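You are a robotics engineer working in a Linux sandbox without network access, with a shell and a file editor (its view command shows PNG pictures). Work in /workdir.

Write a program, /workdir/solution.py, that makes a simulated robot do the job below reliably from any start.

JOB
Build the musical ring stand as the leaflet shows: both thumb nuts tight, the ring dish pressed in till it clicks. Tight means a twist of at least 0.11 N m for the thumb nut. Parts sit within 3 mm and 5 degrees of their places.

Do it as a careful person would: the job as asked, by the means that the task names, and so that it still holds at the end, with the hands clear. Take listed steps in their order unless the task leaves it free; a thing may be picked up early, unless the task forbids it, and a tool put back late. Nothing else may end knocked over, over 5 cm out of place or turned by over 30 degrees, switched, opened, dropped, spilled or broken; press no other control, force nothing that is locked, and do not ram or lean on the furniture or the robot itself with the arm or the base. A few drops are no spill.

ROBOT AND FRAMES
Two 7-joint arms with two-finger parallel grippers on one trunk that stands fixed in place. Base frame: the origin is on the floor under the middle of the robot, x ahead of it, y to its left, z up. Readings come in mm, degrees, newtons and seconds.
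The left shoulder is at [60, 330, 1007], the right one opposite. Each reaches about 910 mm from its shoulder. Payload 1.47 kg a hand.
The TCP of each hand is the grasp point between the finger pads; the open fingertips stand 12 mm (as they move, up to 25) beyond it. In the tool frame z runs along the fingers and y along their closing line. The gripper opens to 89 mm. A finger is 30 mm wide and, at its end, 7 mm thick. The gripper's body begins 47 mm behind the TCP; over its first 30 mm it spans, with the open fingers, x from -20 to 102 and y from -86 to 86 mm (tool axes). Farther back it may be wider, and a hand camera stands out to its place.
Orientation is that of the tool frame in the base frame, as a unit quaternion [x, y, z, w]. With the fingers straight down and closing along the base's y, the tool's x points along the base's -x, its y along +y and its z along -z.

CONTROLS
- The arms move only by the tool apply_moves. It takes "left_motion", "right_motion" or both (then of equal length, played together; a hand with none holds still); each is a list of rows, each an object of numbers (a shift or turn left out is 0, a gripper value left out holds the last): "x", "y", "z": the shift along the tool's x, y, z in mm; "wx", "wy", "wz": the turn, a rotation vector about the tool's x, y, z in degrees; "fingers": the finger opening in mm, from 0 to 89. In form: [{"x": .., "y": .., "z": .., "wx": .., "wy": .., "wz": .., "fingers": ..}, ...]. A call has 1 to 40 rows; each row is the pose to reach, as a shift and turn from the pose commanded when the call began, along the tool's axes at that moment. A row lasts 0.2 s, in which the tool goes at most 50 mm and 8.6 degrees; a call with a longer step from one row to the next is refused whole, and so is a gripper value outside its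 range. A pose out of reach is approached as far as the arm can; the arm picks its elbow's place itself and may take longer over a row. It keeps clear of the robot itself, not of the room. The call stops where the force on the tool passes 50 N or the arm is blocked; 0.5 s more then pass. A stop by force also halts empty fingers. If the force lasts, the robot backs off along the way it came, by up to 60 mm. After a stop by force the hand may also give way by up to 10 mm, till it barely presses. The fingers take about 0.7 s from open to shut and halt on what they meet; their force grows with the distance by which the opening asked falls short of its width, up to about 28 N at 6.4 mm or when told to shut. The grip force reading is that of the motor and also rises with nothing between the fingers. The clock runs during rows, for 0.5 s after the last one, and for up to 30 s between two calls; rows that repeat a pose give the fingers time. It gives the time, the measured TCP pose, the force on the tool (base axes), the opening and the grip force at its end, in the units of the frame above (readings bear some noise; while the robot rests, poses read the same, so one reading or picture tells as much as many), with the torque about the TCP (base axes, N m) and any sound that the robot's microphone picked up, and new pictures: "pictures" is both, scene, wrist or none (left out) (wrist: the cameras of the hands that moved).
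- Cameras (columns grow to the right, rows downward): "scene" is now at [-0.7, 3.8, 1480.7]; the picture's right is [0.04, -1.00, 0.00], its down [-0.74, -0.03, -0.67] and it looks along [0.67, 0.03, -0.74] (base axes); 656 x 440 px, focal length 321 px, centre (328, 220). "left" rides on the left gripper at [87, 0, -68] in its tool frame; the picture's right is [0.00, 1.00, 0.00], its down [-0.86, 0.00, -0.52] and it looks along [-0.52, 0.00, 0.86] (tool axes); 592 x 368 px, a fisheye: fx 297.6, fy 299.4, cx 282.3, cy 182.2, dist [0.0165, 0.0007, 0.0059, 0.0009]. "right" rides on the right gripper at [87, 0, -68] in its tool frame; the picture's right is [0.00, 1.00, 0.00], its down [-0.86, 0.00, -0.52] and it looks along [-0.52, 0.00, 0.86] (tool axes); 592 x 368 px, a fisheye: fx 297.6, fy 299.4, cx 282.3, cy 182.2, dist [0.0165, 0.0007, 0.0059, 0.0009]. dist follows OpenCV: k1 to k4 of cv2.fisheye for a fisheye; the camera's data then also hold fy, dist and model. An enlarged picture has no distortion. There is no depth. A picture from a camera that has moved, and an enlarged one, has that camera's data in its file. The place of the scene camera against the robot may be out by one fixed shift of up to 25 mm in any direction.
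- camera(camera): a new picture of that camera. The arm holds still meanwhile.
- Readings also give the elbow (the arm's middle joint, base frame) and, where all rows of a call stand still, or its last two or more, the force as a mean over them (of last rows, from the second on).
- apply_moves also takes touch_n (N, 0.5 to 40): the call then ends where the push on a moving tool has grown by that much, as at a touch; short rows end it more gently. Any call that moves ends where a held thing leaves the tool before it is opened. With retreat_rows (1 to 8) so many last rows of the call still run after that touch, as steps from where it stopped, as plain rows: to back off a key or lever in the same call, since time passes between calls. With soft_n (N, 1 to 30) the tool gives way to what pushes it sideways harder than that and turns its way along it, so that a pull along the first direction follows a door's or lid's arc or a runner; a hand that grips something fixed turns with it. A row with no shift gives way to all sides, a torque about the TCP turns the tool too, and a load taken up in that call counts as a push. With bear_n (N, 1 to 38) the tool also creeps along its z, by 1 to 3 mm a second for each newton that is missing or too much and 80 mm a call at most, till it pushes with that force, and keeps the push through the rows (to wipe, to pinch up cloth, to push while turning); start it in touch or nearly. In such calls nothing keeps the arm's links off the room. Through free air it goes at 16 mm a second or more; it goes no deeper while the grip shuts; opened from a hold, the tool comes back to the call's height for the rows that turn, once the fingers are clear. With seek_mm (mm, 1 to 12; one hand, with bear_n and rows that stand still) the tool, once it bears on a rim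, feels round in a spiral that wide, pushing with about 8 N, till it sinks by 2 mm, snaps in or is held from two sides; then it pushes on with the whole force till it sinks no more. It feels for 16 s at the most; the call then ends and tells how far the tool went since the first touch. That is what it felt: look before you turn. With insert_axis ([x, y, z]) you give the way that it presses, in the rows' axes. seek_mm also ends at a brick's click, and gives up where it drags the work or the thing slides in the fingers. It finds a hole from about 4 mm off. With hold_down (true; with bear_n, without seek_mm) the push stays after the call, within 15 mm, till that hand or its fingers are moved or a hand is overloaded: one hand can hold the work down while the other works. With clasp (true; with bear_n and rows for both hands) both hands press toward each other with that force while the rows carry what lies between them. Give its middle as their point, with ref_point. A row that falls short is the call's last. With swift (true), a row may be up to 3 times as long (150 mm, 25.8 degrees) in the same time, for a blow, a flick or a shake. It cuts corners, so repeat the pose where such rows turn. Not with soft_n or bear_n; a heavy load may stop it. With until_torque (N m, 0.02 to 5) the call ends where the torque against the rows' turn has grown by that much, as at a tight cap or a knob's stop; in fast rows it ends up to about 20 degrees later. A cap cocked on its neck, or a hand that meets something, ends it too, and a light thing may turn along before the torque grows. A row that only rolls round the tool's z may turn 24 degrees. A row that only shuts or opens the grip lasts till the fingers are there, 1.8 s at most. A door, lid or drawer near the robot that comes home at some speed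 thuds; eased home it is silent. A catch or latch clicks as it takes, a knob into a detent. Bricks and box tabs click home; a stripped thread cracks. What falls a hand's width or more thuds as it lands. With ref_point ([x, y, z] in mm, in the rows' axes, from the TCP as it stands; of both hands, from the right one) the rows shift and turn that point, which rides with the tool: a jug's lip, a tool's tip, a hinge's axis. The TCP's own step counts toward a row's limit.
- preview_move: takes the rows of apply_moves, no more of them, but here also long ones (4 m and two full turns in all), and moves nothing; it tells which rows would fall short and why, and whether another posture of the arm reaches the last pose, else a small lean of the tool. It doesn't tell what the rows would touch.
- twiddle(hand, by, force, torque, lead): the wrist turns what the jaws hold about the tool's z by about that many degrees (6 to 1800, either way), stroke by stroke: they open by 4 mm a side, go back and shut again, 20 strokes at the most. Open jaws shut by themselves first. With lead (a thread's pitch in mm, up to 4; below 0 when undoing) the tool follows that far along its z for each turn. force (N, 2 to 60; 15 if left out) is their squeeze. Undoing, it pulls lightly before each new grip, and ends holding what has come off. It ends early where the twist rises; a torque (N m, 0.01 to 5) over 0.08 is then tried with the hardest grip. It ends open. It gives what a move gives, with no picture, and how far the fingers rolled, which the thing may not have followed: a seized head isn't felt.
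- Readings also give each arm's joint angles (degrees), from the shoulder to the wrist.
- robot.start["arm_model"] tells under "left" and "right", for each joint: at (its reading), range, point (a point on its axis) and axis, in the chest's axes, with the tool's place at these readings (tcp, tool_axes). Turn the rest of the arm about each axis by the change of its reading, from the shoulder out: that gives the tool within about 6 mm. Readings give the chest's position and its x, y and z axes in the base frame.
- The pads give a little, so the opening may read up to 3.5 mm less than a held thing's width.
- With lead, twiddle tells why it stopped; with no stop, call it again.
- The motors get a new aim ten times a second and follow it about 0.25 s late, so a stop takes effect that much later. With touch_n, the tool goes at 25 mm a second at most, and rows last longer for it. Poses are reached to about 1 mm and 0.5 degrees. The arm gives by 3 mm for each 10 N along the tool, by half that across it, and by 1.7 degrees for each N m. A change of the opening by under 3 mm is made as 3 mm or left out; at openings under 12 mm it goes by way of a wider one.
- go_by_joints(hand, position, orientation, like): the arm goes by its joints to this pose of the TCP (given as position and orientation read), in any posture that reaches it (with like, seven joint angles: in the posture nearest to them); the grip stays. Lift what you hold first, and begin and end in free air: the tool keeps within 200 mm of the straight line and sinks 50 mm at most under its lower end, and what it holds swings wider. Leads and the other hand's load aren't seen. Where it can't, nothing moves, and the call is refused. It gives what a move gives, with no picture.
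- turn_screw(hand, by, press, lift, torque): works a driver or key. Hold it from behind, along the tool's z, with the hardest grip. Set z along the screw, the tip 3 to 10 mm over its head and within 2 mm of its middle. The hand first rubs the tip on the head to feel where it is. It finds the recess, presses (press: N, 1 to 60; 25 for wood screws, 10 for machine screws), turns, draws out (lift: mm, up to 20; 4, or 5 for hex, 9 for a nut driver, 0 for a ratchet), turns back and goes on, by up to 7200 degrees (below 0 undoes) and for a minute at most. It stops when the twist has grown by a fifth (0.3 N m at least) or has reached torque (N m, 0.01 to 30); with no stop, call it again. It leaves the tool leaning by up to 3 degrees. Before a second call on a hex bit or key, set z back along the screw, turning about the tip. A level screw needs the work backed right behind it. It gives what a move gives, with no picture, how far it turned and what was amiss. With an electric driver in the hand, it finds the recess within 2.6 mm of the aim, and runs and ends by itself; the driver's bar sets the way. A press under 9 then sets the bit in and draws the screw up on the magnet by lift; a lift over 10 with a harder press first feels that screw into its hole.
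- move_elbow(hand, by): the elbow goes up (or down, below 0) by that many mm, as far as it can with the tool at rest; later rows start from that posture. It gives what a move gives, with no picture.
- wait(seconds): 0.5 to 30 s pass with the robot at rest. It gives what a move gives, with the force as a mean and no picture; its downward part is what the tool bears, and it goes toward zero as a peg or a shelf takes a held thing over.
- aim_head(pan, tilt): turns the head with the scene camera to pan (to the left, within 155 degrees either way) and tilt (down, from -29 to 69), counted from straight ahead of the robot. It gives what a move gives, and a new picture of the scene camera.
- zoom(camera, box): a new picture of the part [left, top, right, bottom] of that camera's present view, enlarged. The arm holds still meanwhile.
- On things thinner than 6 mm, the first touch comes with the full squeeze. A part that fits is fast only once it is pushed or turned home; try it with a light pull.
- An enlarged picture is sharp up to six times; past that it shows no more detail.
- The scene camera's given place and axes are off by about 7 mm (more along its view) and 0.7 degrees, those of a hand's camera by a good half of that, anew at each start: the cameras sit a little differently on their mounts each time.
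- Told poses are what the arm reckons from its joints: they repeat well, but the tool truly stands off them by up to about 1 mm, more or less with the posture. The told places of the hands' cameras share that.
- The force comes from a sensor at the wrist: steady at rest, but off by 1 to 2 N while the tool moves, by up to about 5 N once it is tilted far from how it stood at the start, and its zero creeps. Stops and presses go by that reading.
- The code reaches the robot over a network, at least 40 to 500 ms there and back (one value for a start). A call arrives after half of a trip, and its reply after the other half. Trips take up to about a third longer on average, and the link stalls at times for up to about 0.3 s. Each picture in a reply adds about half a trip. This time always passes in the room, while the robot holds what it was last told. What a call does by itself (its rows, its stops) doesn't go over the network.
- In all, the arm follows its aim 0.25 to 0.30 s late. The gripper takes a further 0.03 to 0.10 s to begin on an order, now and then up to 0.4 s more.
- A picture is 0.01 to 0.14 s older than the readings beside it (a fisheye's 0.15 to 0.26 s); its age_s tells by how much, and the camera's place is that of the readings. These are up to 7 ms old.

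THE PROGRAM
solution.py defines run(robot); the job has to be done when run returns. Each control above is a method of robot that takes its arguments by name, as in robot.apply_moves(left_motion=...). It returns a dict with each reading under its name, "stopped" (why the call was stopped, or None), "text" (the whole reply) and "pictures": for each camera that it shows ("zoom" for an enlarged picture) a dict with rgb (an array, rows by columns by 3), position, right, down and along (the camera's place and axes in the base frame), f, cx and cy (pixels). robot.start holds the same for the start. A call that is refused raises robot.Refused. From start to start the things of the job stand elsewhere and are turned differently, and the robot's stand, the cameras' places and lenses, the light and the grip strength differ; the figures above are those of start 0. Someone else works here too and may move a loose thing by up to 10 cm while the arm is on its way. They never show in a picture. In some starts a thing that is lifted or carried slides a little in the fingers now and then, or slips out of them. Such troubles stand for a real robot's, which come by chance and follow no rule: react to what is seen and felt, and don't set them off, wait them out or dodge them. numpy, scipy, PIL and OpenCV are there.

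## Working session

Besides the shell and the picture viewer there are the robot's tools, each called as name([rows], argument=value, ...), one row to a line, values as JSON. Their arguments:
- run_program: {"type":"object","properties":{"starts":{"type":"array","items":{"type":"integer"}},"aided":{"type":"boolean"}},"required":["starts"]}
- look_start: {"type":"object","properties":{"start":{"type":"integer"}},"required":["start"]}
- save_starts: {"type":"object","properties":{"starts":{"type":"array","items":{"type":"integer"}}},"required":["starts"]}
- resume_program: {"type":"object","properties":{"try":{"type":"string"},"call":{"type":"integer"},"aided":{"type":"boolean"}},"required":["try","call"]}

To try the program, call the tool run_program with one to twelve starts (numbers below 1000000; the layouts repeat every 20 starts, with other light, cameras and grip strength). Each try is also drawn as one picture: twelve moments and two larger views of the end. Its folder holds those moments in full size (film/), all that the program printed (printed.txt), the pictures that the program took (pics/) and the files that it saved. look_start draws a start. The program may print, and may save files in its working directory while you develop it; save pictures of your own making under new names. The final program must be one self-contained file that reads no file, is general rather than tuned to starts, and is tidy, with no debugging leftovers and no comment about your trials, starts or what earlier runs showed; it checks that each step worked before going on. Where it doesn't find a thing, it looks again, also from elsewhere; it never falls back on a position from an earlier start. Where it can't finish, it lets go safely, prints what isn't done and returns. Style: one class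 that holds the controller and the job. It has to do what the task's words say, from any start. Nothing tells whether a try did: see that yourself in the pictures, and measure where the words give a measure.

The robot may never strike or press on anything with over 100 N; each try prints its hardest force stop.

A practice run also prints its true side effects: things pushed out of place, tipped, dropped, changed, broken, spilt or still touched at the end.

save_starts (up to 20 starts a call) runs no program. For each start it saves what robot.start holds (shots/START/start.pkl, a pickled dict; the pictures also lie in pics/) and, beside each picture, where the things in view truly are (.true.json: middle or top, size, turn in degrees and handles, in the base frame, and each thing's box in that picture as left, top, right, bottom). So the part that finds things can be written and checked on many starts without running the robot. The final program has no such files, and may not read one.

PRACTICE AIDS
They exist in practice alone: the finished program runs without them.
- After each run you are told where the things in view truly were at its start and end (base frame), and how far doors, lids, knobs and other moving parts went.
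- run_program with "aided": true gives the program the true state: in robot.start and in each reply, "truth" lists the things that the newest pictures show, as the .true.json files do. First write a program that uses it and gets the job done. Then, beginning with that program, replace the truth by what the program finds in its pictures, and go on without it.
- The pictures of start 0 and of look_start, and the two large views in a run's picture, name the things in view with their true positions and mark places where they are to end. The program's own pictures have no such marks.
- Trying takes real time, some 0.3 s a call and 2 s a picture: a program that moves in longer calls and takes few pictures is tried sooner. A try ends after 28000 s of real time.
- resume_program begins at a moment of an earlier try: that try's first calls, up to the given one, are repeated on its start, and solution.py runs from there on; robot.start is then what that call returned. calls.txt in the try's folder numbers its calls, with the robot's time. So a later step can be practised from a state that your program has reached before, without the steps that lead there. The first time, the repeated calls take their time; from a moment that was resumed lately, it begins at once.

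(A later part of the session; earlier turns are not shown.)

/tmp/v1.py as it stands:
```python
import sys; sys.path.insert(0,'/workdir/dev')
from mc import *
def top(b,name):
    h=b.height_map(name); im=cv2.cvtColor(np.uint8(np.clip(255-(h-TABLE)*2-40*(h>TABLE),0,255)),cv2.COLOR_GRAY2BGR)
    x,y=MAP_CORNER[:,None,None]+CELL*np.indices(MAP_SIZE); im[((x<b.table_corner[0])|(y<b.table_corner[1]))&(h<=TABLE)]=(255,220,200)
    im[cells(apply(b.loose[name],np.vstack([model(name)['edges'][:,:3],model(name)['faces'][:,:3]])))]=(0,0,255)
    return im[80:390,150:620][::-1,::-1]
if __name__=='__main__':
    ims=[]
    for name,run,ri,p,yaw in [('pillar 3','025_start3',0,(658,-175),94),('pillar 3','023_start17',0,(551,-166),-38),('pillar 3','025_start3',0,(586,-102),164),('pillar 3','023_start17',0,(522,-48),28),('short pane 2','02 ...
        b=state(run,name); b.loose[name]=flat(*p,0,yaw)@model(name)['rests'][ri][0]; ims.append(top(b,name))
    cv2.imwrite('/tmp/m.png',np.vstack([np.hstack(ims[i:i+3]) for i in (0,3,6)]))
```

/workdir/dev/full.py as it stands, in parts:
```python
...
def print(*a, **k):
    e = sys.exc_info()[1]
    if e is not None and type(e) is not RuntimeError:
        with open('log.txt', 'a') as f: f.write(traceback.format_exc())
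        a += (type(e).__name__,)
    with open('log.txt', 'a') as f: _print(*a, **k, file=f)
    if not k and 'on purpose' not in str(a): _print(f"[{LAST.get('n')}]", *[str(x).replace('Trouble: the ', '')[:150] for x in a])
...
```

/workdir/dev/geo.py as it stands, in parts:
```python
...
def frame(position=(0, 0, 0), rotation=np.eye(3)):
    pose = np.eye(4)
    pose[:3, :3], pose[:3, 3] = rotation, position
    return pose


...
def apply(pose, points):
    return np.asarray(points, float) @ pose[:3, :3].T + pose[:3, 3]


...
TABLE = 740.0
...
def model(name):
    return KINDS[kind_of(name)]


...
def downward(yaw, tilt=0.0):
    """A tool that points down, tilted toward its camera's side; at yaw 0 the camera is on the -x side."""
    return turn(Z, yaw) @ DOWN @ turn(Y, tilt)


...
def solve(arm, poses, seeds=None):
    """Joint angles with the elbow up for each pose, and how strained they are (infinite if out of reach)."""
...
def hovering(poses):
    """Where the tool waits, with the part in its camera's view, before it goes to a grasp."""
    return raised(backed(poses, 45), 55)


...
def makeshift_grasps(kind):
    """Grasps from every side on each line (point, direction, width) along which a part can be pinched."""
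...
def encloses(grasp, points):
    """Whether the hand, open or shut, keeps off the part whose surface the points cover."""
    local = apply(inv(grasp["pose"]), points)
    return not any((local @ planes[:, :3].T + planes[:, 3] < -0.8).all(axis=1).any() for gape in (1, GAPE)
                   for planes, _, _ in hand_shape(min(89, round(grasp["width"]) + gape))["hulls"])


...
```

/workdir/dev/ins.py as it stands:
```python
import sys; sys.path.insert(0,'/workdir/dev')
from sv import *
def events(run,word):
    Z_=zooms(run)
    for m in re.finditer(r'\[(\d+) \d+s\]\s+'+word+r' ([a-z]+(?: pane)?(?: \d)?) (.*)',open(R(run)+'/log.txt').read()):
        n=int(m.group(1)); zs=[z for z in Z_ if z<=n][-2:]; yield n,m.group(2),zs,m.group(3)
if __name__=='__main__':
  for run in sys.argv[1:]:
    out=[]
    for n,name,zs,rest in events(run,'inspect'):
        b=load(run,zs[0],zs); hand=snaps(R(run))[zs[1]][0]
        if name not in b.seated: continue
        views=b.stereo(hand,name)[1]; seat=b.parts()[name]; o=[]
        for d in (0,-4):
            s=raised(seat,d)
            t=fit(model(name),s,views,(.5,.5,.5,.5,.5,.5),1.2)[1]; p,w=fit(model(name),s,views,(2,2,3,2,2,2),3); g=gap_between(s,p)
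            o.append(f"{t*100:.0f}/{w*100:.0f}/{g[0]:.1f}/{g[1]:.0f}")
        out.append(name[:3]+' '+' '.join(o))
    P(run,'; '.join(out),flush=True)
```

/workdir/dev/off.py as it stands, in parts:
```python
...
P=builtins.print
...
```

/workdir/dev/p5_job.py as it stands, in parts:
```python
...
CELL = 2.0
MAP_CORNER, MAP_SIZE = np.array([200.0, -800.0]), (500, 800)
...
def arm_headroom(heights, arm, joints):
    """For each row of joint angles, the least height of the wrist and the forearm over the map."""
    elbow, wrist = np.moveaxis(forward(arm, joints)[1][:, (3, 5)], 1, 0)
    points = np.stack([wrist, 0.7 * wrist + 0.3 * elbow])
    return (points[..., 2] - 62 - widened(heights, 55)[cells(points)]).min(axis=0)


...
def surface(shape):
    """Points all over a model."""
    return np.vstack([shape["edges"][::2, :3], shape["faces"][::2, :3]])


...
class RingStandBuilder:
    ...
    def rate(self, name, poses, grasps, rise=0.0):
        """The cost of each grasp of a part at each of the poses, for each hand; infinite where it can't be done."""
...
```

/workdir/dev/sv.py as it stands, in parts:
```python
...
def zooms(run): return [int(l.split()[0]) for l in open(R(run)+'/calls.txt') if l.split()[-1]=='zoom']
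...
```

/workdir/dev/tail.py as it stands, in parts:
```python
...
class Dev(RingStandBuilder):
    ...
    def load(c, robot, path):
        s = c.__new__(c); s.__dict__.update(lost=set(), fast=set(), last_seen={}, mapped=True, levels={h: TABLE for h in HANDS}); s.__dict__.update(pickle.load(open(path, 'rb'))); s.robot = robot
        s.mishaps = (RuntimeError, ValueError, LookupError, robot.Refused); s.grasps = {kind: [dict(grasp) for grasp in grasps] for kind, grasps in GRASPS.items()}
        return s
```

```bash
cd /workdir; cat dev/mc.py; cat dev/tail.py; cat > /tmp/a1.py <<'E'
import sys; sys.path.insert(0,'/workdir/dev'); sys.path.insert(0,'/tmp')
from ins import *
from v1 import top
run='035_start126'
Z_=zooms(run); z=[z for z in Z_ if z>163][0]
b=load(run,z)
P(b.loose.keys()); P(b.loose['nut 1'].round(2))
cv2.imwrite('/tmp/m.png',cv2.resize(top(b,'nut 1'),None,fx=2,fy=2,interpolation=cv2.INTER_NEAREST))
E
python3 /tmp/a1.py
```

```text
"""planning monte carlo: python3 mc.py seed count kinds..."""
import sys; sys.path.insert(0,'/workdir/dev')
from off import *
class Sim(Dev):
    def log(s,*a): pass
    def take(s,name,hand,grasp):
        o=s.loose.pop(name); s.held={"name":name,"hand":hand,"width":grasp["width"],"pose":inv(grasp['pose']),"contact":grasp["contact"],"origin":o,"grasp":grasp}
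        s.aim[hand]=o@grasp['pose']; s.steps.append(name[:3]+hand[0]); return True
    def set_down(s,pose,outcome=None):
        s.loose[s.held['name']]=pose if outcome is None else outcome; s.held=None
    def hand_over(s,grasp,pose):
        s.held.update(hand=other_hand(s.held['hand']),grasp=grasp,width=grasp['width'],pose=inv(grasp['pose'])); s.steps.append('pass%s'%apply(pose,model(s.held['name'])['middle']).round())
    def park(s,h,swivel=0): raise StopIteration
    def drag(s,name):
        w=s.way_to_drag(name)
        if w: s.loose[name]=w[2]@s.loose[name]; s.steps.append('drag%d'%norm(w[2][:2,3]))
        return bool(w)
def state(k,name):
    f=f'/workdir/dev/lay/{k}p.pkl'
    if not os.path.exists(f):
        b=Sim.load(Fake(''),f'/workdir/dev/lay/{k}.pkl'); b.steps=[]; b.place_plinth(); b.save('x'+str(k)); os.replace(glob.glob(f's*_x{k}.pkl')[0],f)
    b=Sim.load(Fake(''),f); b.steps=[]
    for n in ORDER[:ORDER.index(name)]:
        seat=b.open_seats(n)[0]; b.seated[n]=raised(seat,-THREAD*('nut' in n)); b.loose.pop(n,None)
    return b
RUNS=sorted(f.split('/')[-1][:-4] for f in glob.glob('/workdir/dev/lay/*[0-9].pkl'))
def attempt(b,name):
    try: b.put_in(name)
    except StopIteration: return True
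    except RuntimeError as e: return False
if __name__=='__main__':
    rng=np.random.default_rng(int(sys.argv[1]))
    for name in sys.argv[3:]:
        res=[]
        for i in range(int(sys.argv[2])):
            run=RUNS[rng.integers(len(RUNS))]; b=state(run,name); k=model(name); o=apply(b.loose[name],k['middle'])
            for _ in range(200):
                ri=0 if 'pane' in name else rng.integers(len(k['rests'])); u=rng.random()*(rng.random()<0.7)
                p=o+(b.loose['plinth'][:3,3]-o)*u+rng.normal(size=3)*(40+_/4)
                P=flat(p[0],p[1],0,rng.uniform(0,360))@k['rests'][ri][0]
                if headroom(widened(b.height_map(name),3),P[None],surface(k))[0]>-0.5 and (p[:2]>b.table_corner+15).all(): break
            else: continue
            b.loose[name]=P; t0=time.time(); ok=attempt(b,name); res.append(ok)
            if not ok or 'pane' in name or 'drag' in str(b.steps): _print=__builtins__.print; _print('  FAIL'*(not ok),name,run[-11:],'rest',ri,p[:2].round(),round(heading(P)),' '.join(b.steps),round(time.time()-t0),flush=True)
        __builtins__.print(name,sum(res),'/',len(res),flush=True)


# ---- development only ----
import pickle, os, time, traceback, sys
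np.set_printoptions(precision=2, suppress=True, linewidth=170)
_fit, _locate = fit, locate
LAST = {}
_print = print
def print(*a, **k):
    e = sys.exc_info()[1]
    if e is not None and type(e) is not RuntimeError:
        with open('log.txt', 'a') as f: f.write(traceback.format_exc())
        a += (type(e).__name__,)
    with open('log.txt', 'a') as f: _print(*a, **k, file=f)
    if not k and 'on purpose' not in str(a): _print(f"[{LAST.get('n')}]", *[str(x).replace('Trouble: the ', '')[:150] for x in a])
def fit(shape, pose, views, spread, reach=4.0, axes=None):
    out = _fit(shape, pose, views, spread, reach, axes)
    LAST['fit'] = (shape, out[0], views, out[1], pose)
    return out
def locate(shape, pose, views, spread, axes):
    out = _locate(shape, pose, views, spread, axes)
    LAST['fit'] = (shape, out[0], views, out[1], pose)
    return out
_recognise = recognise
def recognise(kind, views, *a):
    out = _recognise(kind, views, *a); LAST['rec'] = (views, out)
    return out
def things(t):
    if isinstance(t, dict): return [t] if 'centre' in t and 'name' in t else [x for v in t.values() for x in things(v)]
    return [x for v in t for x in things(v)] if isinstance(t, (list, tuple)) else []
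class Dev(RingStandBuilder):
    n = 0; pics = 0; verbose = True
    def log(s, *a):
        with open('log.txt', 'a') as f: _print(f"[{s.n} {s.state['t']:.0f}s]", *a, file=f)
    def call(s, control, **kw):
        r = super().call(control, **kw); s.n += 1; LAST['n'] = s.n
        if control == 'zoom':
            s.raw = r['pictures']['zoom']['rgb']
        elif r.get('stopped') or control in ('twiddle',) or r.get('heard') or 'bear_n' in kw:
            h = kw.get('hand') or ('left' if 'left_motion' in kw else 'right')
            extra = {k: (v[:70] if k == 'stopped' else v) for k, v in r.items() if not k.startswith(('left', 'right', 'chest', 'head', 'pictures', 'text', 'truth', 'stopped in')) and k != 't' and v is not None}
            if ('changed by as much' in str(r.get('stopped')) or 'torque grew' in str(r.get('stopped'))) and len(extra) == 1: return r
            s.log(' ', control, h, str(extra)[:400], 'F', r.get(h + '_ft_force'), 'T', r.get(h + '_ft_torque'), 'w', r.get(h + '_opening'))
        return r
    def picture(s, *a):
        v = super().picture(*a); v['rgb'] = s.raw; v['n'] = s.n
        if not hasattr(s, 'offline'):
            d = {k: getattr(s, k) for k in ('aim', 'mounts', 'whites', 'loose', 'seated', 'held', 'table_corner', 'lost', 'fast', 'last_seen')}
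            d['state'] = {k: x for k, x in s.state.items() if k.endswith(('opening', 'position', 'orientation', 'angles'))}
            with open('snaps.pkl', 'ab') as f: pickle.dump((s.n, a[0], d), f)
        return v
    def draw(s, tag, views, items):
        ims = []
        for v in views:
            im = np.ascontiguousarray(v['rgb'][:, :, ::-1])
            for name, pose in items:
                for u, w in visible_edges(s.looks_of(name), pose, s.screened(v, name))[1]:
                    cv2.circle(im, (int(u * 16), int(w * 16)), 10, (255, 255, 0), -1, cv2.LINE_AA, 4)
            ims.append(im)
        cv2.imwrite(f"o{s.n:04d}_{tag.replace(' ', '')}.jpg", np.hstack(ims), [cv2.IMWRITE_JPEG_QUALITY, 88])
    def stereo(s, hand, name):
        r = super().stereo(hand, name); s.views = r[1]; s.pshare = LAST['fit'][3]; s.pdiff = untwist(inv(LAST['fit'][4]) @ LAST['fit'][1])
        return r
    def gauge_held(s, tool, views):
        before = s.held['pose']; name = s.held['name']; ok = super().gauge_held(tool, views)
        c = before @ s.held['grasp']['contact']; mono = sys._getframe(1).f_code.co_name in ('look_at_held', 'stereo')
        s.log('  gauge', name, len(views), f"share {LAST['fit'][3]:.2f}", 'mono' if mono else f"plinth {s.pshare:.2f} {s.pdiff[[0, 1, 2, 5]]}", 'inhand', untwist(inv(c) @ s.held['pose'] @ s.held['grasp']['contact']))
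        s.draw('gauge' + name, views, ([] if mono else [('plinth', s.loose['plinth'])]) + [(name, tool @ s.held['pose'])])
        return ok
    def hunt(s, name, spot):
        t0 = time.process_time(); LAST.pop('rec', None); ok = super().hunt(name, spot)
        if 'rec' in LAST:
            views, (sure, pose) = LAST['rec']
            s.log('hunt', name, spot[:2].round(), ok, f'{sure:.2f}', apply(pose, model(name)['middle']).round(), pose[2, :3], 'seated' * (name in s.seated), f'{time.process_time() - t0:.0f}s')
            s.draw('hunt' + name, views, [(name, pose)])
            tru = [(t['name'], t['centre'], t.get('size')) for t in things(s.state.get('truth')) if norm(np.array(t['centre'][:2]) - spot[:2]) < 170 and name.rstrip(' 1234').split()[-1] in t['name']]
            s.log('  truth', tru)
            pickle.dump(dict(name=name, spot=spot, calls=[v['n'] for v in views], pose=pose, sure=sure, truth=tru, surroundings=np.uint8(s.surroundings > TABLE)), open(f'h{s.n:04d}.pkl', 'wb'))
        return ok
    def detect(s, name, views):
        ok = super().detect(name, views)
        if not ok or s.seated: s.log('  detect', name, ok, round(LAST['rec'][1][0], 2), LAST['rec'][1][1][:3, 3])
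        return ok
    def inspect(s, hand, name, *a):
        try: super().inspect(hand, name, *a)
        finally:
            s.log('  inspect', name, f"{LAST['fit'][3]:.2f}", untwist(inv(LAST['fit'][4]) @ LAST['fit'][1]))
            s.draw('inspect' + name, s.views, [('plinth', s.loose['plinth']), (name, LAST['fit'][1])])
    def refine(s, name, view):
        before = s.loose[name]; ok = super().refine(name, view); s.rshare = LAST['fit'][3]
        if name != 'plinth' or not ok or sys._getframe(2).f_code.co_name in ('take', 'set_down'):
            s.log('  look', name, ok, f'{s.rshare:.2f}', np.array(gap_between(before, s.loose[name])))
            s.draw('look' + name, [view], [(name, s.loose[name])])
        return ok
    def route(s, name, *a, **k):
        t0 = time.time(); p = super().route(name, *a, **k)
        if p is None: s.log('route', name, None)
        else:
            tl = lambda P: np.array([*P[:3, 3], np.degrees(np.arctan2(P[1, 0], P[0, 0])), np.degrees(np.arcsin(np.clip(P[2, 0], -1, 1)))]).round()
            s.log('route', name, p[0], 'pick', tl(s.loose[name] @ p[1]['pose']), 'place', tl(p[2] @ p[1]['pose']), 'w', p[1]['width'], p[3] and getattr(p[3], 'func', p[3]).__name__, *([tl(p[2] @ p[3].args[0]['pose'])] if hasattr(p[3], 'args') else []), f'{time.time() - t0:.1f}s')
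        return p
    def way_to_drag(s, name):
        t0 = time.process_time(); w = super().way_to_drag(name)
        s.log('drag', name, apply(s.loose[name], model(name)['middle']).round(), w and (w[0], w[1][:3, 3].round(), w[1][2, :3].round(2), w[2][:2, 3].round()), f'{time.process_time() - t0:.0f}s'); return w
    def build_in(s, name):
        super().build_in(name); s.save(name)
    def put_in(s, name):
        if name in ('cover', 'dish'): s.save('pre' + name)
        return super().put_in(name)
    def lower(s, hand, goal, force=4.0):
        d = super().lower(hand, goal, force); s.log('  lower', round(d, 1), s.state[hand + '_ft_force']); return d
    def grip(s, hand, opening):
        super().grip(hand, opening)
        if opening == 0 and sys._getframe(1).f_code.co_name == 'close_on': s.log('  grip', s.state[hand + '_opening'], s.state[hand + '_finger_force'], s.state[hand + '_ft_force'], untwist(inv(sys._getframe(1).f_locals['tool']) @ s.tool(hand))[:3])
    def swing_to(s, hand, pose):
        if s.loose: s.log('  swing', hand, s.state[hand + '_joint angles'], pose[:3, 3], getattr(s, 'last_short', None))
        super().swing_to(hand, pose)
    def calibrate(s, hand):
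        try: return super().calibrate(hand)
        finally: s.log('cal', hand, f"{LAST['fit'][3]:.2f}", untwist(inv(MOUNT) @ s.mounts[hand]))
    def regrip_nut(s, hand, name):
        r = super().regrip_nut(hand, name); print(f" z{s.seated[name][2, 3]:.1f}", end=''); return r
    def roll(s, hand, angle, *a, **k):
        r = super().roll(hand, angle, *a, **k)
        if angle == 2: print(f" T{s.state[hand + '_ft_torque'][2]:.2f}/F{s.state[hand + '_ft_force'][2]:.0f}", end='')
        return r
    def play(s, hand, steps, *a, **k):
        goal = s.aim[hand] @ twist(steps[-1]); ok = super().play(hand, steps, *a, **k)
        if not ok and not k: s.log('  short', hand, goal[:3, 3], s.tool(hand)[:3, 3], np.array(gap_between(goal, s.tool(hand))), s.state[hand + '_joint angles'], str(s.state['stopped'])[:150])
        return ok
    def overview(s, *a):
        v = super().overview(*a); s.views = (getattr(s, 'views', []) + [v])[-4:]; LAST['survey'] = s.views; return v
    def survey(s, offset):
        t0 = time.process_time(); first = not s.loose; super().survey(offset)
        if first: s.save('survey')
        s.draw('survey', LAST['survey'], list(s.parts().items()))
        s.log('survey', f'{time.process_time() - t0:.0f}s', s.missing(), s.table_corner, {n: p[:2, 3].round().tolist() for n, p in s.loose.items() if n in LOOSE})
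    KEEP = ('aim', 'lenses', 'mounts', 'whites', 'table_corner', 'surroundings', 'loose', 'seated', 'held', 'arms', 'n')
    def save(s, tag):
        d = {k: getattr(s, k) for k in s.__dict__ if k not in ('robot', 'views', 'raw', 'state', 'mishaps')}
        d['state'] = {k: v for k, v in s.state.items() if k != 'pictures'}
        pickle.dump(d, open(f"s{s.n:04d}_{tag.replace(' ', '')}.pkl", 'wb')); s.log('=== saved', tag)
    @classmethod
    def load(c, robot, path):
        s = c.__new__(c); s.__dict__.update(lost=set(), fast=set(), last_seen={}, mapped=True, levels={h: TABLE for h in HANDS}); s.__dict__.update(pickle.load(open(path, 'rb'))); s.robot = robot
        s.mishaps = (RuntimeError, ValueError, LookupError, robot.Refused); s.grasps = {kind: [dict(grasp) for grasp in grasps] for kind, grasps in GRASPS.items()}
        return s
dict_keys(['cover', 'pane holder', 'long pane 2', 'short pane 1', 'short pane 2', 'pillar holder', 'pillar 1', 'pillar 2', 'pillar 3', 'pillar 4', 'dish', 'plinth', 'long pane 1', 'nut 1', 'nut 2'])
[[  -0.13   -0.8    -0.59  883.35]
 [   0.17   -0.61    0.78 -362.71]
 [  -0.98    0.      0.22  746.78]
 [   0.      0.      0.      1.  ]]
```

View /tmp/m.png

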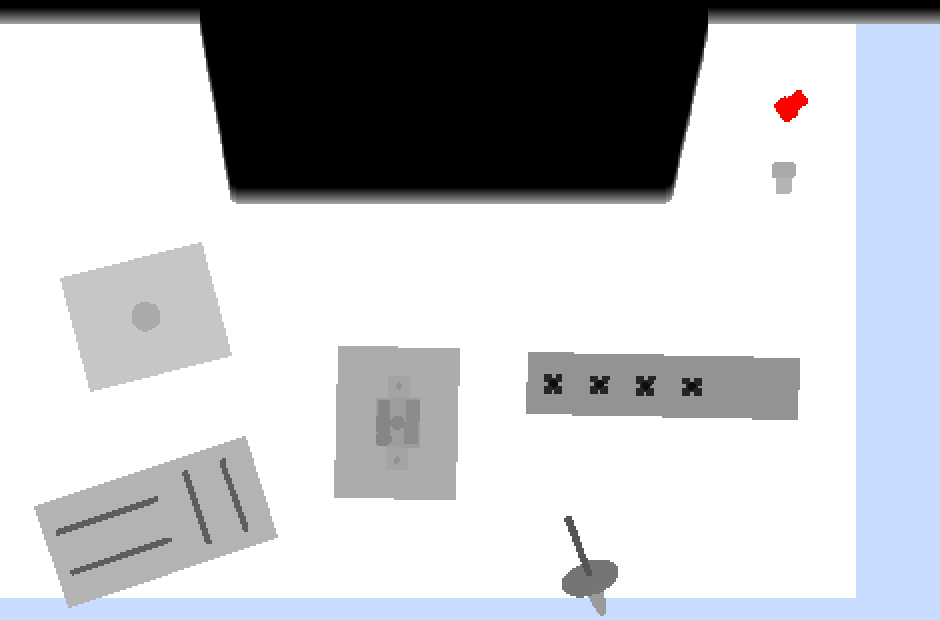

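```bash
cd /workdir; cat > /tmp/a2.py <<'E'
import sys; sys.path.insert(0,'/workdir/dev'); sys.path.insert(0,'/tmp')
from ins import *
run='035_start126'
Z_=zooms(run); z=[z for z in Z_ if z>163][0]
b=load(run,z)
name='nut 1'
others=makeshift_grasps('nut'); pts=surface(model(name))
pose=b.loose[name]
tools=pose@np.array([g['pose'] for g in others])
j,s=solve(b.arms['right'],tools); s2=solve(b.arms['right'],hovering(tools),j)[1]
P(len(others),np.isfinite(s).sum(),(np.isfinite(s)&np.isfinite(s2)).sum())
c=b.rate(name,pose[None],others)[0].min(axis=1)
P(np.isfinite(c).sum())
for k in np.argsort(c)[:30]:
    if np.isfinite(c[k]): P(c[k].round(2),tools[k][:3,2],tools[k][:3,0],others[k]['width'],encloses(others[k],pts))
# reach by tilt
for tilt in range(0,81,10):
  for sign in (1,-1):
    xs=np.arange(700,1050,5); T=np.array([frame((x,-350,TABLE+25),downward(0 if sign>0 else 180,-tilt*sign)) for x in xs])
    j,s=solve(b.arms['right'],T); s2=solve(b.arms['right'],hovering(T),j)[1]
    ok=np.isfinite(s)&np.isfinite(s2); ah=arm_headroom(np.full(MAP_SIZE,TABLE,np.float32),b.arms['right'],j)>0
    P(tilt,sign,T[0][:3,2],xs[ok].max() if ok.any() else None, xs[ok&ah].max() if (ok&ah).any() else None)
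E
python3 /tmp/a2.py
```

```text
1920 348 328
0
0 1 [ 0.  0. -1.] None None
0 -1 [ 0.  0. -1.] 775 775
10 1 [ 0.17  0.   -0.98] None None
10 -1 [ 0.17 -0.   -0.98] 825 825
20 1 [ 0.34  0.   -0.94] None None
20 -1 [ 0.34 -0.   -0.94] 860 860
30 1 [ 0.5   0.   -0.87] None None
30 -1 [ 0.5  -0.   -0.87] 895 895
40 1 [ 0.64  0.   -0.77] None None
40 -1 [ 0.64 -0.   -0.77] 915 915
50 1 [ 0.77  0.   -0.64] None None
50 -1 [ 0.77 -0.   -0.64] 930 930
60 1 [ 0.87  0.   -0.5 ] None None
60 -1 [ 0.87 -0.   -0.5 ] 930 930
70 1 [ 0.94  0.   -0.34] None None
70 -1 [ 0.94 -0.   -0.34] 920 None
80 1 [ 0.98  0.   -0.17] None None
80 -1 [ 0.98 -0.   -0.17] 900 None
```

View /workdir/runs/035_start126/o0027_survey.jpg

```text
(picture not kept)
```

```bash
cd /workdir; ls shots/6 shots/6/pics 2>/dev/null | head -20; python3 - <<'E'
import json,glob
for k in range(20):
    for f in glob.glob(f'/workdir/shots/{k}/pics/*scene*.true.json')[:1]:
        d=json.load(open(f)); 
        L=d if isinstance(d,list) else d.get('things',d)
        for t in L:
            if 'leaf' in t['name']: print(k,{a:b for a,b in t.items() if a!='box'})
E
```

```text
shots/6:
pics
start.pkl

shots/6/pics:
000_left.json
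000_left.png
000_left.true.json
000_right.json
000_right.png
000_right.true.json
000_scene.json
000_scene.png
000_scene.true.json
```

```bash
cd /workdir; python3 - <<'E'
import json,glob
d=json.load(open('/workdir/shots/6/pics/000_scene.true.json'))
print(str(d)[:1800])
E
cat > /tmp/a3.py <<'E'
import sys; sys.path.insert(0,'/workdir/dev'); sys.path.insert(0,'/tmp')
from mc import *
for f in sorted(glob.glob('/workdir/runs/03[1-5]*/s*_survey.pkl')):
    d=pickle.load(open(f,'rb')); S=d['surroundings']>TABLE
    col=S[:,350:450]; x=MAP_CORNER[0]+CELL*col.argmax(axis=0)
    print(f.split('/')[-2],x.min(),np.median(x),d['table_corner'].round(), max(apply(p,model(n)['corners'])[:,0].max() for n,p in d['loose'].items()).round())
E
python3 /tmp/a3.py
```

```text
{'time_s': 0.0, 'things': [{'name': 'wooden plinth', 'centre': [598.0, 44.0, 757.0], 'size': [150.0, 120.0, 34.0], 'yaw': 58.0, 'tilt': 0, 'foot_top_z': [740.0, 774.0], 'box': [295, 182, 361, 234]}, {'name': 'music movement', 'centre': [692.0, -250.0, 749.0], 'size': [92.0, 42.0, 19.0], 'yaw': -53.0, 'tilt': 0, 'foot_top_z': [740.0, 759.0], 'box': [411, 180, 437, 197]}, {'name': 'pillar', 'centre': [595.0, -114.0, 803.0], 'size': [17.0, 17.0, 77.0], 'yaw': -91.0, 'tilt': 0, 'foot_top_z': [764.0, 841.0], 'box': [380, 189, 389, 207]}, {'name': 'pillar', 'centre': [594.0, -160.0, 803.0], 'size': [17.0, 17.0, 77.0], 'yaw': -91.0, 'tilt': 0, 'foot_top_z': [764.0, 841.0], 'box': [396, 189, 406, 208]}, {'name': 'pillar', 'centre': [593.0, -206.0, 803.0], 'size': [17.0, 17.0, 77.0], 'yaw': -91.0, 'tilt': 0, 'foot_top_z': [764.0, 841.0], 'box': [412, 190, 423, 209]}, {'name': 'pillar', 'centre': [592.0, -252.0, 803.0], 'size': [17.0, 17.0, 77.0], 'yaw': -91.0, 'tilt': 0, 'foot_top_z': [764.0, 841.0], 'box': [428, 191, 440, 210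]}, {'name': 'long pane', 'centre': [422.0, 318.0, 774.0], 'size': [105.0, 4.0, 54.0], 'yaw': -71.0, 'tilt': 0, 'foot_top_z': [747.0, 801.0], 'box': [194, 238, 240, 257]}, {'name': 'long pane', 'centre': [464.0, 332.0, 774.0], 'size': [105.0, 4.0, 54.0], 'yaw': -71.0, 'tilt': 0, 'foot_top_z': [747.0, 801.0], 'box': [194, 225, 239, 244]}, {'name': 'short pane', 'centre': [471.0, 243.0, 774.0], 'size': [75.0, 4.0, 54.0], 'yaw': 19.0, 'tilt': 0, 'foot_top_z': [747.0, 801.0], 'box': [247, 218, 255, 250]}, {'name': 'short pane', 'centre': [483.0, 205.0, 774.0], 'size': [75.0, 4.0, 54.0], 'yaw': 19.0, 'tilt': 0, 'foot_top_z': [747.0, 801.0], 'box': [262, 215, 270, 247]}, {'name': 'wooden cover', 'centre': [662.0, 293.0, 751.0], 'size': [146.0, 116.0, 22.0], 'yaw'
[None] 031_start19 882.0 886.0 [ 416. -466.] 831.0
[None] 031_start20 858.0 862.0 [ 414. -316.] 814.0
[None] 031_start23 896.0 898.0 [ 414. -416.] 858.0
[None] 031_start36 882.0 894.0 [ 414. -366.] 833.0
[None] 032_start21 814.0 814.0 [ 366. -316.] 795.0
[None] 032_start27 902.0 909.0 [ 464. -466.] 864.0
[None] 032_start29 800.0 810.0 [ 364. -468.] 873.0
[None] 032_start35 864.0 876.0 [ 412. -266.] 829.0
[None] 033_start21 812.0 814.0 [ 366. -316.] 795.0
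[None] 033_start27 904.0 910.0 [ 464. -466.] 864.0
[None] 033_start29 800.0 810.0 [ 364. -468.] 873.0
[None] 033_start35 866.0 876.0 [ 412. -266.] 829.0
[None] 034_start116 884.0 896.0 [ 416. -366.] 833.0
[None] 034_start117 838.0 844.0 [ 362. -416.] 805.0
[None] 034_start118 820.0 832.0 [ 364. -366.] 723.0
[None] 034_start119 876.0 880.0 [ 412. -468.] 827.0
[None] 034_start120 858.0 862.0 [ 416. -316.] 815.0
[None] 034_start123 898.0 900.0 [ 414. -416.] 860.0
[None] 035_start125 922.0 935.0 [ 464. -416.] 876.0
[None] 035_start126 776.0 776.0 [ 381. -416.] 817.0
[None] 035_start127 900.0 910.0 [ 464. -468.] 864.0
[None] 035_start128 856.0 866.0 [ 414. -318.] 879.0
[None] 035_start130 956.0 956.0 [ 464. -466.] 912.0
[None] 035_start140 856.0 860.0 [ 416. -316.] 814.0
```

```bash
cd /workdir/dev; mkdir -p bak10; cp p*.py bak10/; cat ed.py; sed -n 1,118p p2_parts.py
```

```text
class F:
    def __init__(s,p): s.p='/workdir/dev/'+p; s.s=open(s.p).read()
    def rep(s,a,b,n=1):
        assert a in s.s, 'MISSING: '+a
        s.s=s.s.replace(a,b) if n==0 else s.s.replace(a,b,n); return s
    def between(s,a,b,new):
        i=s.s.index(a); j=s.s.index(b,i); s.s=s.s[:i]+new+s.s[j:]; return s
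    def save(s): open(s.p,'w').write(s.s)


# The parts of the kit

TABLE = 740.0
PLINTH_TOP = 21.0
EAR = 4.0
TENON = 10.0
PILLAR_BODY = 55.0
STUDS = (-37.0, 37.0)
CORNERS = [(x, y) for x in (-58.0, 58.0) for y in (-43.0, 43.0)]


def plinth_shape():
    studs = [(lathe((2.5, PLINTH_TOP), (2.5, 34), x=x, sides=12), GREY) for x in STUDS]
    return build_shape([(box(-75, 75, -60, 60, 3, PLINTH_TOP), RED), (box(-50, 50, -35, 35, 0, 3), CLEAR)] + studs,
                       [(square(5.5, PLINTH_TOP, x, y), Z) for x, y in CORNERS])


def movement_shape():
    drum = lathe((5.55, -9.6), (5.55, 22.1))[:, [2, 0, 1]] + (0, 14.6, 13.8)
    return build_shape([(box(-46, 46, -9.7, 9.7, 0, EAR), GREY), (box(-23.5, 23.5, -21, 21, 0, 7.4), GREY),
                        (box(-20, 21.5, -20.6, -8.6, 7.4, 16.1), GREY), (lathe((5.8, 7.4), (5.8, 18.3)), BRASS),
                        (lathe((6.45, 7.4), (6.45, 19), x=-16.6, y=13.5), GREY), (drum, BRASS)],
                       [(ring(3.5, EAR, x, sides=16), Z) for x in STUDS] + [(ring(4.6, 18.3), Z)]
                       + [(ring(2.65, 17.6, x, -14.6, 12), Z) for x in (-10, 13)], spacing=1.5)


def nut_shape():
    return build_shape([(lathe((7, 0), (7, 16)), BRASS), (lathe((10.4, 16), (10.4, 27)), BRASS)],
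                       [(ring(4.15, 27), Z), (ring(4.15, 0), -Z)], spacing=1.0)


def pillar_shape():
    top = TENON + PILLAR_BODY
    posts = [(np.vstack([square(2.93, TENON, x, y), square(2.93, top - 3, x, y), square(1.78, top, x, y)]), BRASS)
             for x in (-5.57, 5.57) for y in (-5.57, 5.57)]
    return build_shape(posts + [(box(-4.5, 4.5, -4.5, 4.5, TENON, top), BRASS),
                                (np.vstack([square(3, 0), square(5, 2), square(5, TENON)]), BRASS),
                                (lathe((3, top), (3, 75), (0.95, 77), sides=12), BRASS)], spacing=1.5)


def pane_shape(length):
    half, bar = length / 2, 5.5
    return build_shape([(box(-half, bar - half, -2, 2, 0, 54), BRASS), (box(half - bar, half, -2, 2, 0, 54), BRASS),
                        (box(bar - half, half - bar, -2, 2, 54 - bar, 54), BRASS),
                        (box(bar - half, half - bar, -2, 2, 0, bar), BRASS),
                        (box(bar - half, half - bar, -1.9, 1.9, bar, 54 - bar), CLEAR)])


def cover_shape():
    return build_shape([(box(-73, 73, -58, 58, 0, 8), RED), (lathe((13.8, 8), (13.8, 22)), BRASS)],
                       [(ring(4.2, 8, x, y, 12), Z) for x, y in CORNERS] + [(ring(5.5, 22, sides=16), Z)])


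def dish_shape():
    shape = build_shape([(lathe((1, 0), (2.5, 2.5), (2.5, 71), sides=12), CLEAR),
                         (lathe((10, 71), (27, 74), (27.5, 76), sides=36), WHITE),
                         (lathe((27.5, 76), (27.5, 78.3), sides=36), BRASS),
                         (lathe((7.7, 78.3), (7.9, 94.7), (3.2, 118), (1.8, 120)), WHITE)], spacing=1.5)
    faces_up = shape["faces"][:, 5] > 0.99
    shape["faces"][faces_up, 6] = WHITE
    return shape


def block_shape(length, width, height):
    return build_shape([(box(-length / 2, length / 2, -width / 2, width / 2, 0, height), WOOD)], spacing=3)


def describe(shape, colour, middle, size, rests, twins):
    """A kind of part: its shape, the colour to look for, where that lies and how wide.

    Each way of resting is a rotation vector with the range of yaws that look different. The twins are the
    turns about its middle that leave the part looking the same.
    """
    poses, middle = [], np.array(middle, float)
    for tip, yaws in rests:
        pose = twist(np.r_[0, 0, 0, tip]) @ frame(-middle)
        pose[2, 3] += TABLE - apply(pose, shape["corners"])[:, 2].min()
        poses.append((pose, yaws))
    return {**shape, "colour": colour, "middle": middle, "size": size, "rests": poses, "sketches": {},
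            "twins": np.array([frame(middle) @ twist(np.r_[0, 0, 0, twin]) @ frame(-middle) for twin in twins])}


def spins(step):
    """Rotation vectors for a full turn about z, in steps."""
    return np.outer(range(0, 360, step), Z)


LEVEL = [(0 * Y, 180)]
PANE_RESTS = [(tip, 360) for tip in (90 * X, 0 * Y, -90 * X, 90 * Y)]
PANE_TWINS = [0 * Z, 180 * Z, 180 * X, 180 * Y]
KINDS = {
    "plinth": describe(plinth_shape(), RED, (0, 0, 21), 120, LEVEL, spins(180)),
    "cover": describe(cover_shape(), RED, (0, 0, 8), 120, LEVEL, spins(180)),
    "pane holder": describe(block_shape(220, 105, 18), WOOD, (0, 0, 18), 200, LEVEL, spins(360)),
    "pillar holder": describe(block_shape(270, 60, 34), WOOD, (0, 0, 34), 240, LEVEL, spins(360)),
    "movement": describe(movement_shape(), BRASS, (4, 9, 17), 36, [(0 * Y, 360)], spins(360)),
    "nut": describe(nut_shape(), BRASS, (0, 0, 13.5), 22, [(77.5 * Y, 360), (0 * Y, 0), (180 * Y, 0)], spins(2)),
    "dish": describe(dish_shape(), WHITE, (0, 0, 77), 90, [(121 * Y, 360), (72 * Y, 360)], spins(2)),
    "pillar": describe(pillar_shape(), BRASS, (0, 0, 38), 40, [(90 * Y, 360), (0 * Y, 90)], spins(90)),
    "long pane": describe(pane_shape(105), BRASS, (0, 0, 27), 90, PANE_RESTS, PANE_TWINS),
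    "short pane": describe(pane_shape(75), BRASS, (0, 0, 27), 75, PANE_RESTS, PANE_TWINS),
}
RACKS = {
    "pane holder": {"long pane 1": flat(-45, 22, 7), "long pane 2": flat(-45, -22, 7),
                    "short pane 1": flat(82.4, 0, 7, 90), "short pane 2": flat(42.3, 0, 7, 90)},
    "pillar holder": {f"pillar {k + 1}": flat(-110.5 + 46 * k, 0, 24) for k in range(4)},
}
LOOSE = ["plinth", "cover", "pane holder", "pillar holder", "movement", "nut 1", "nut 2", "dish"]


def kind_of(name):
    return name.rstrip(" 1234")


def model(name):
    return KINDS[kind_of(name)]
```

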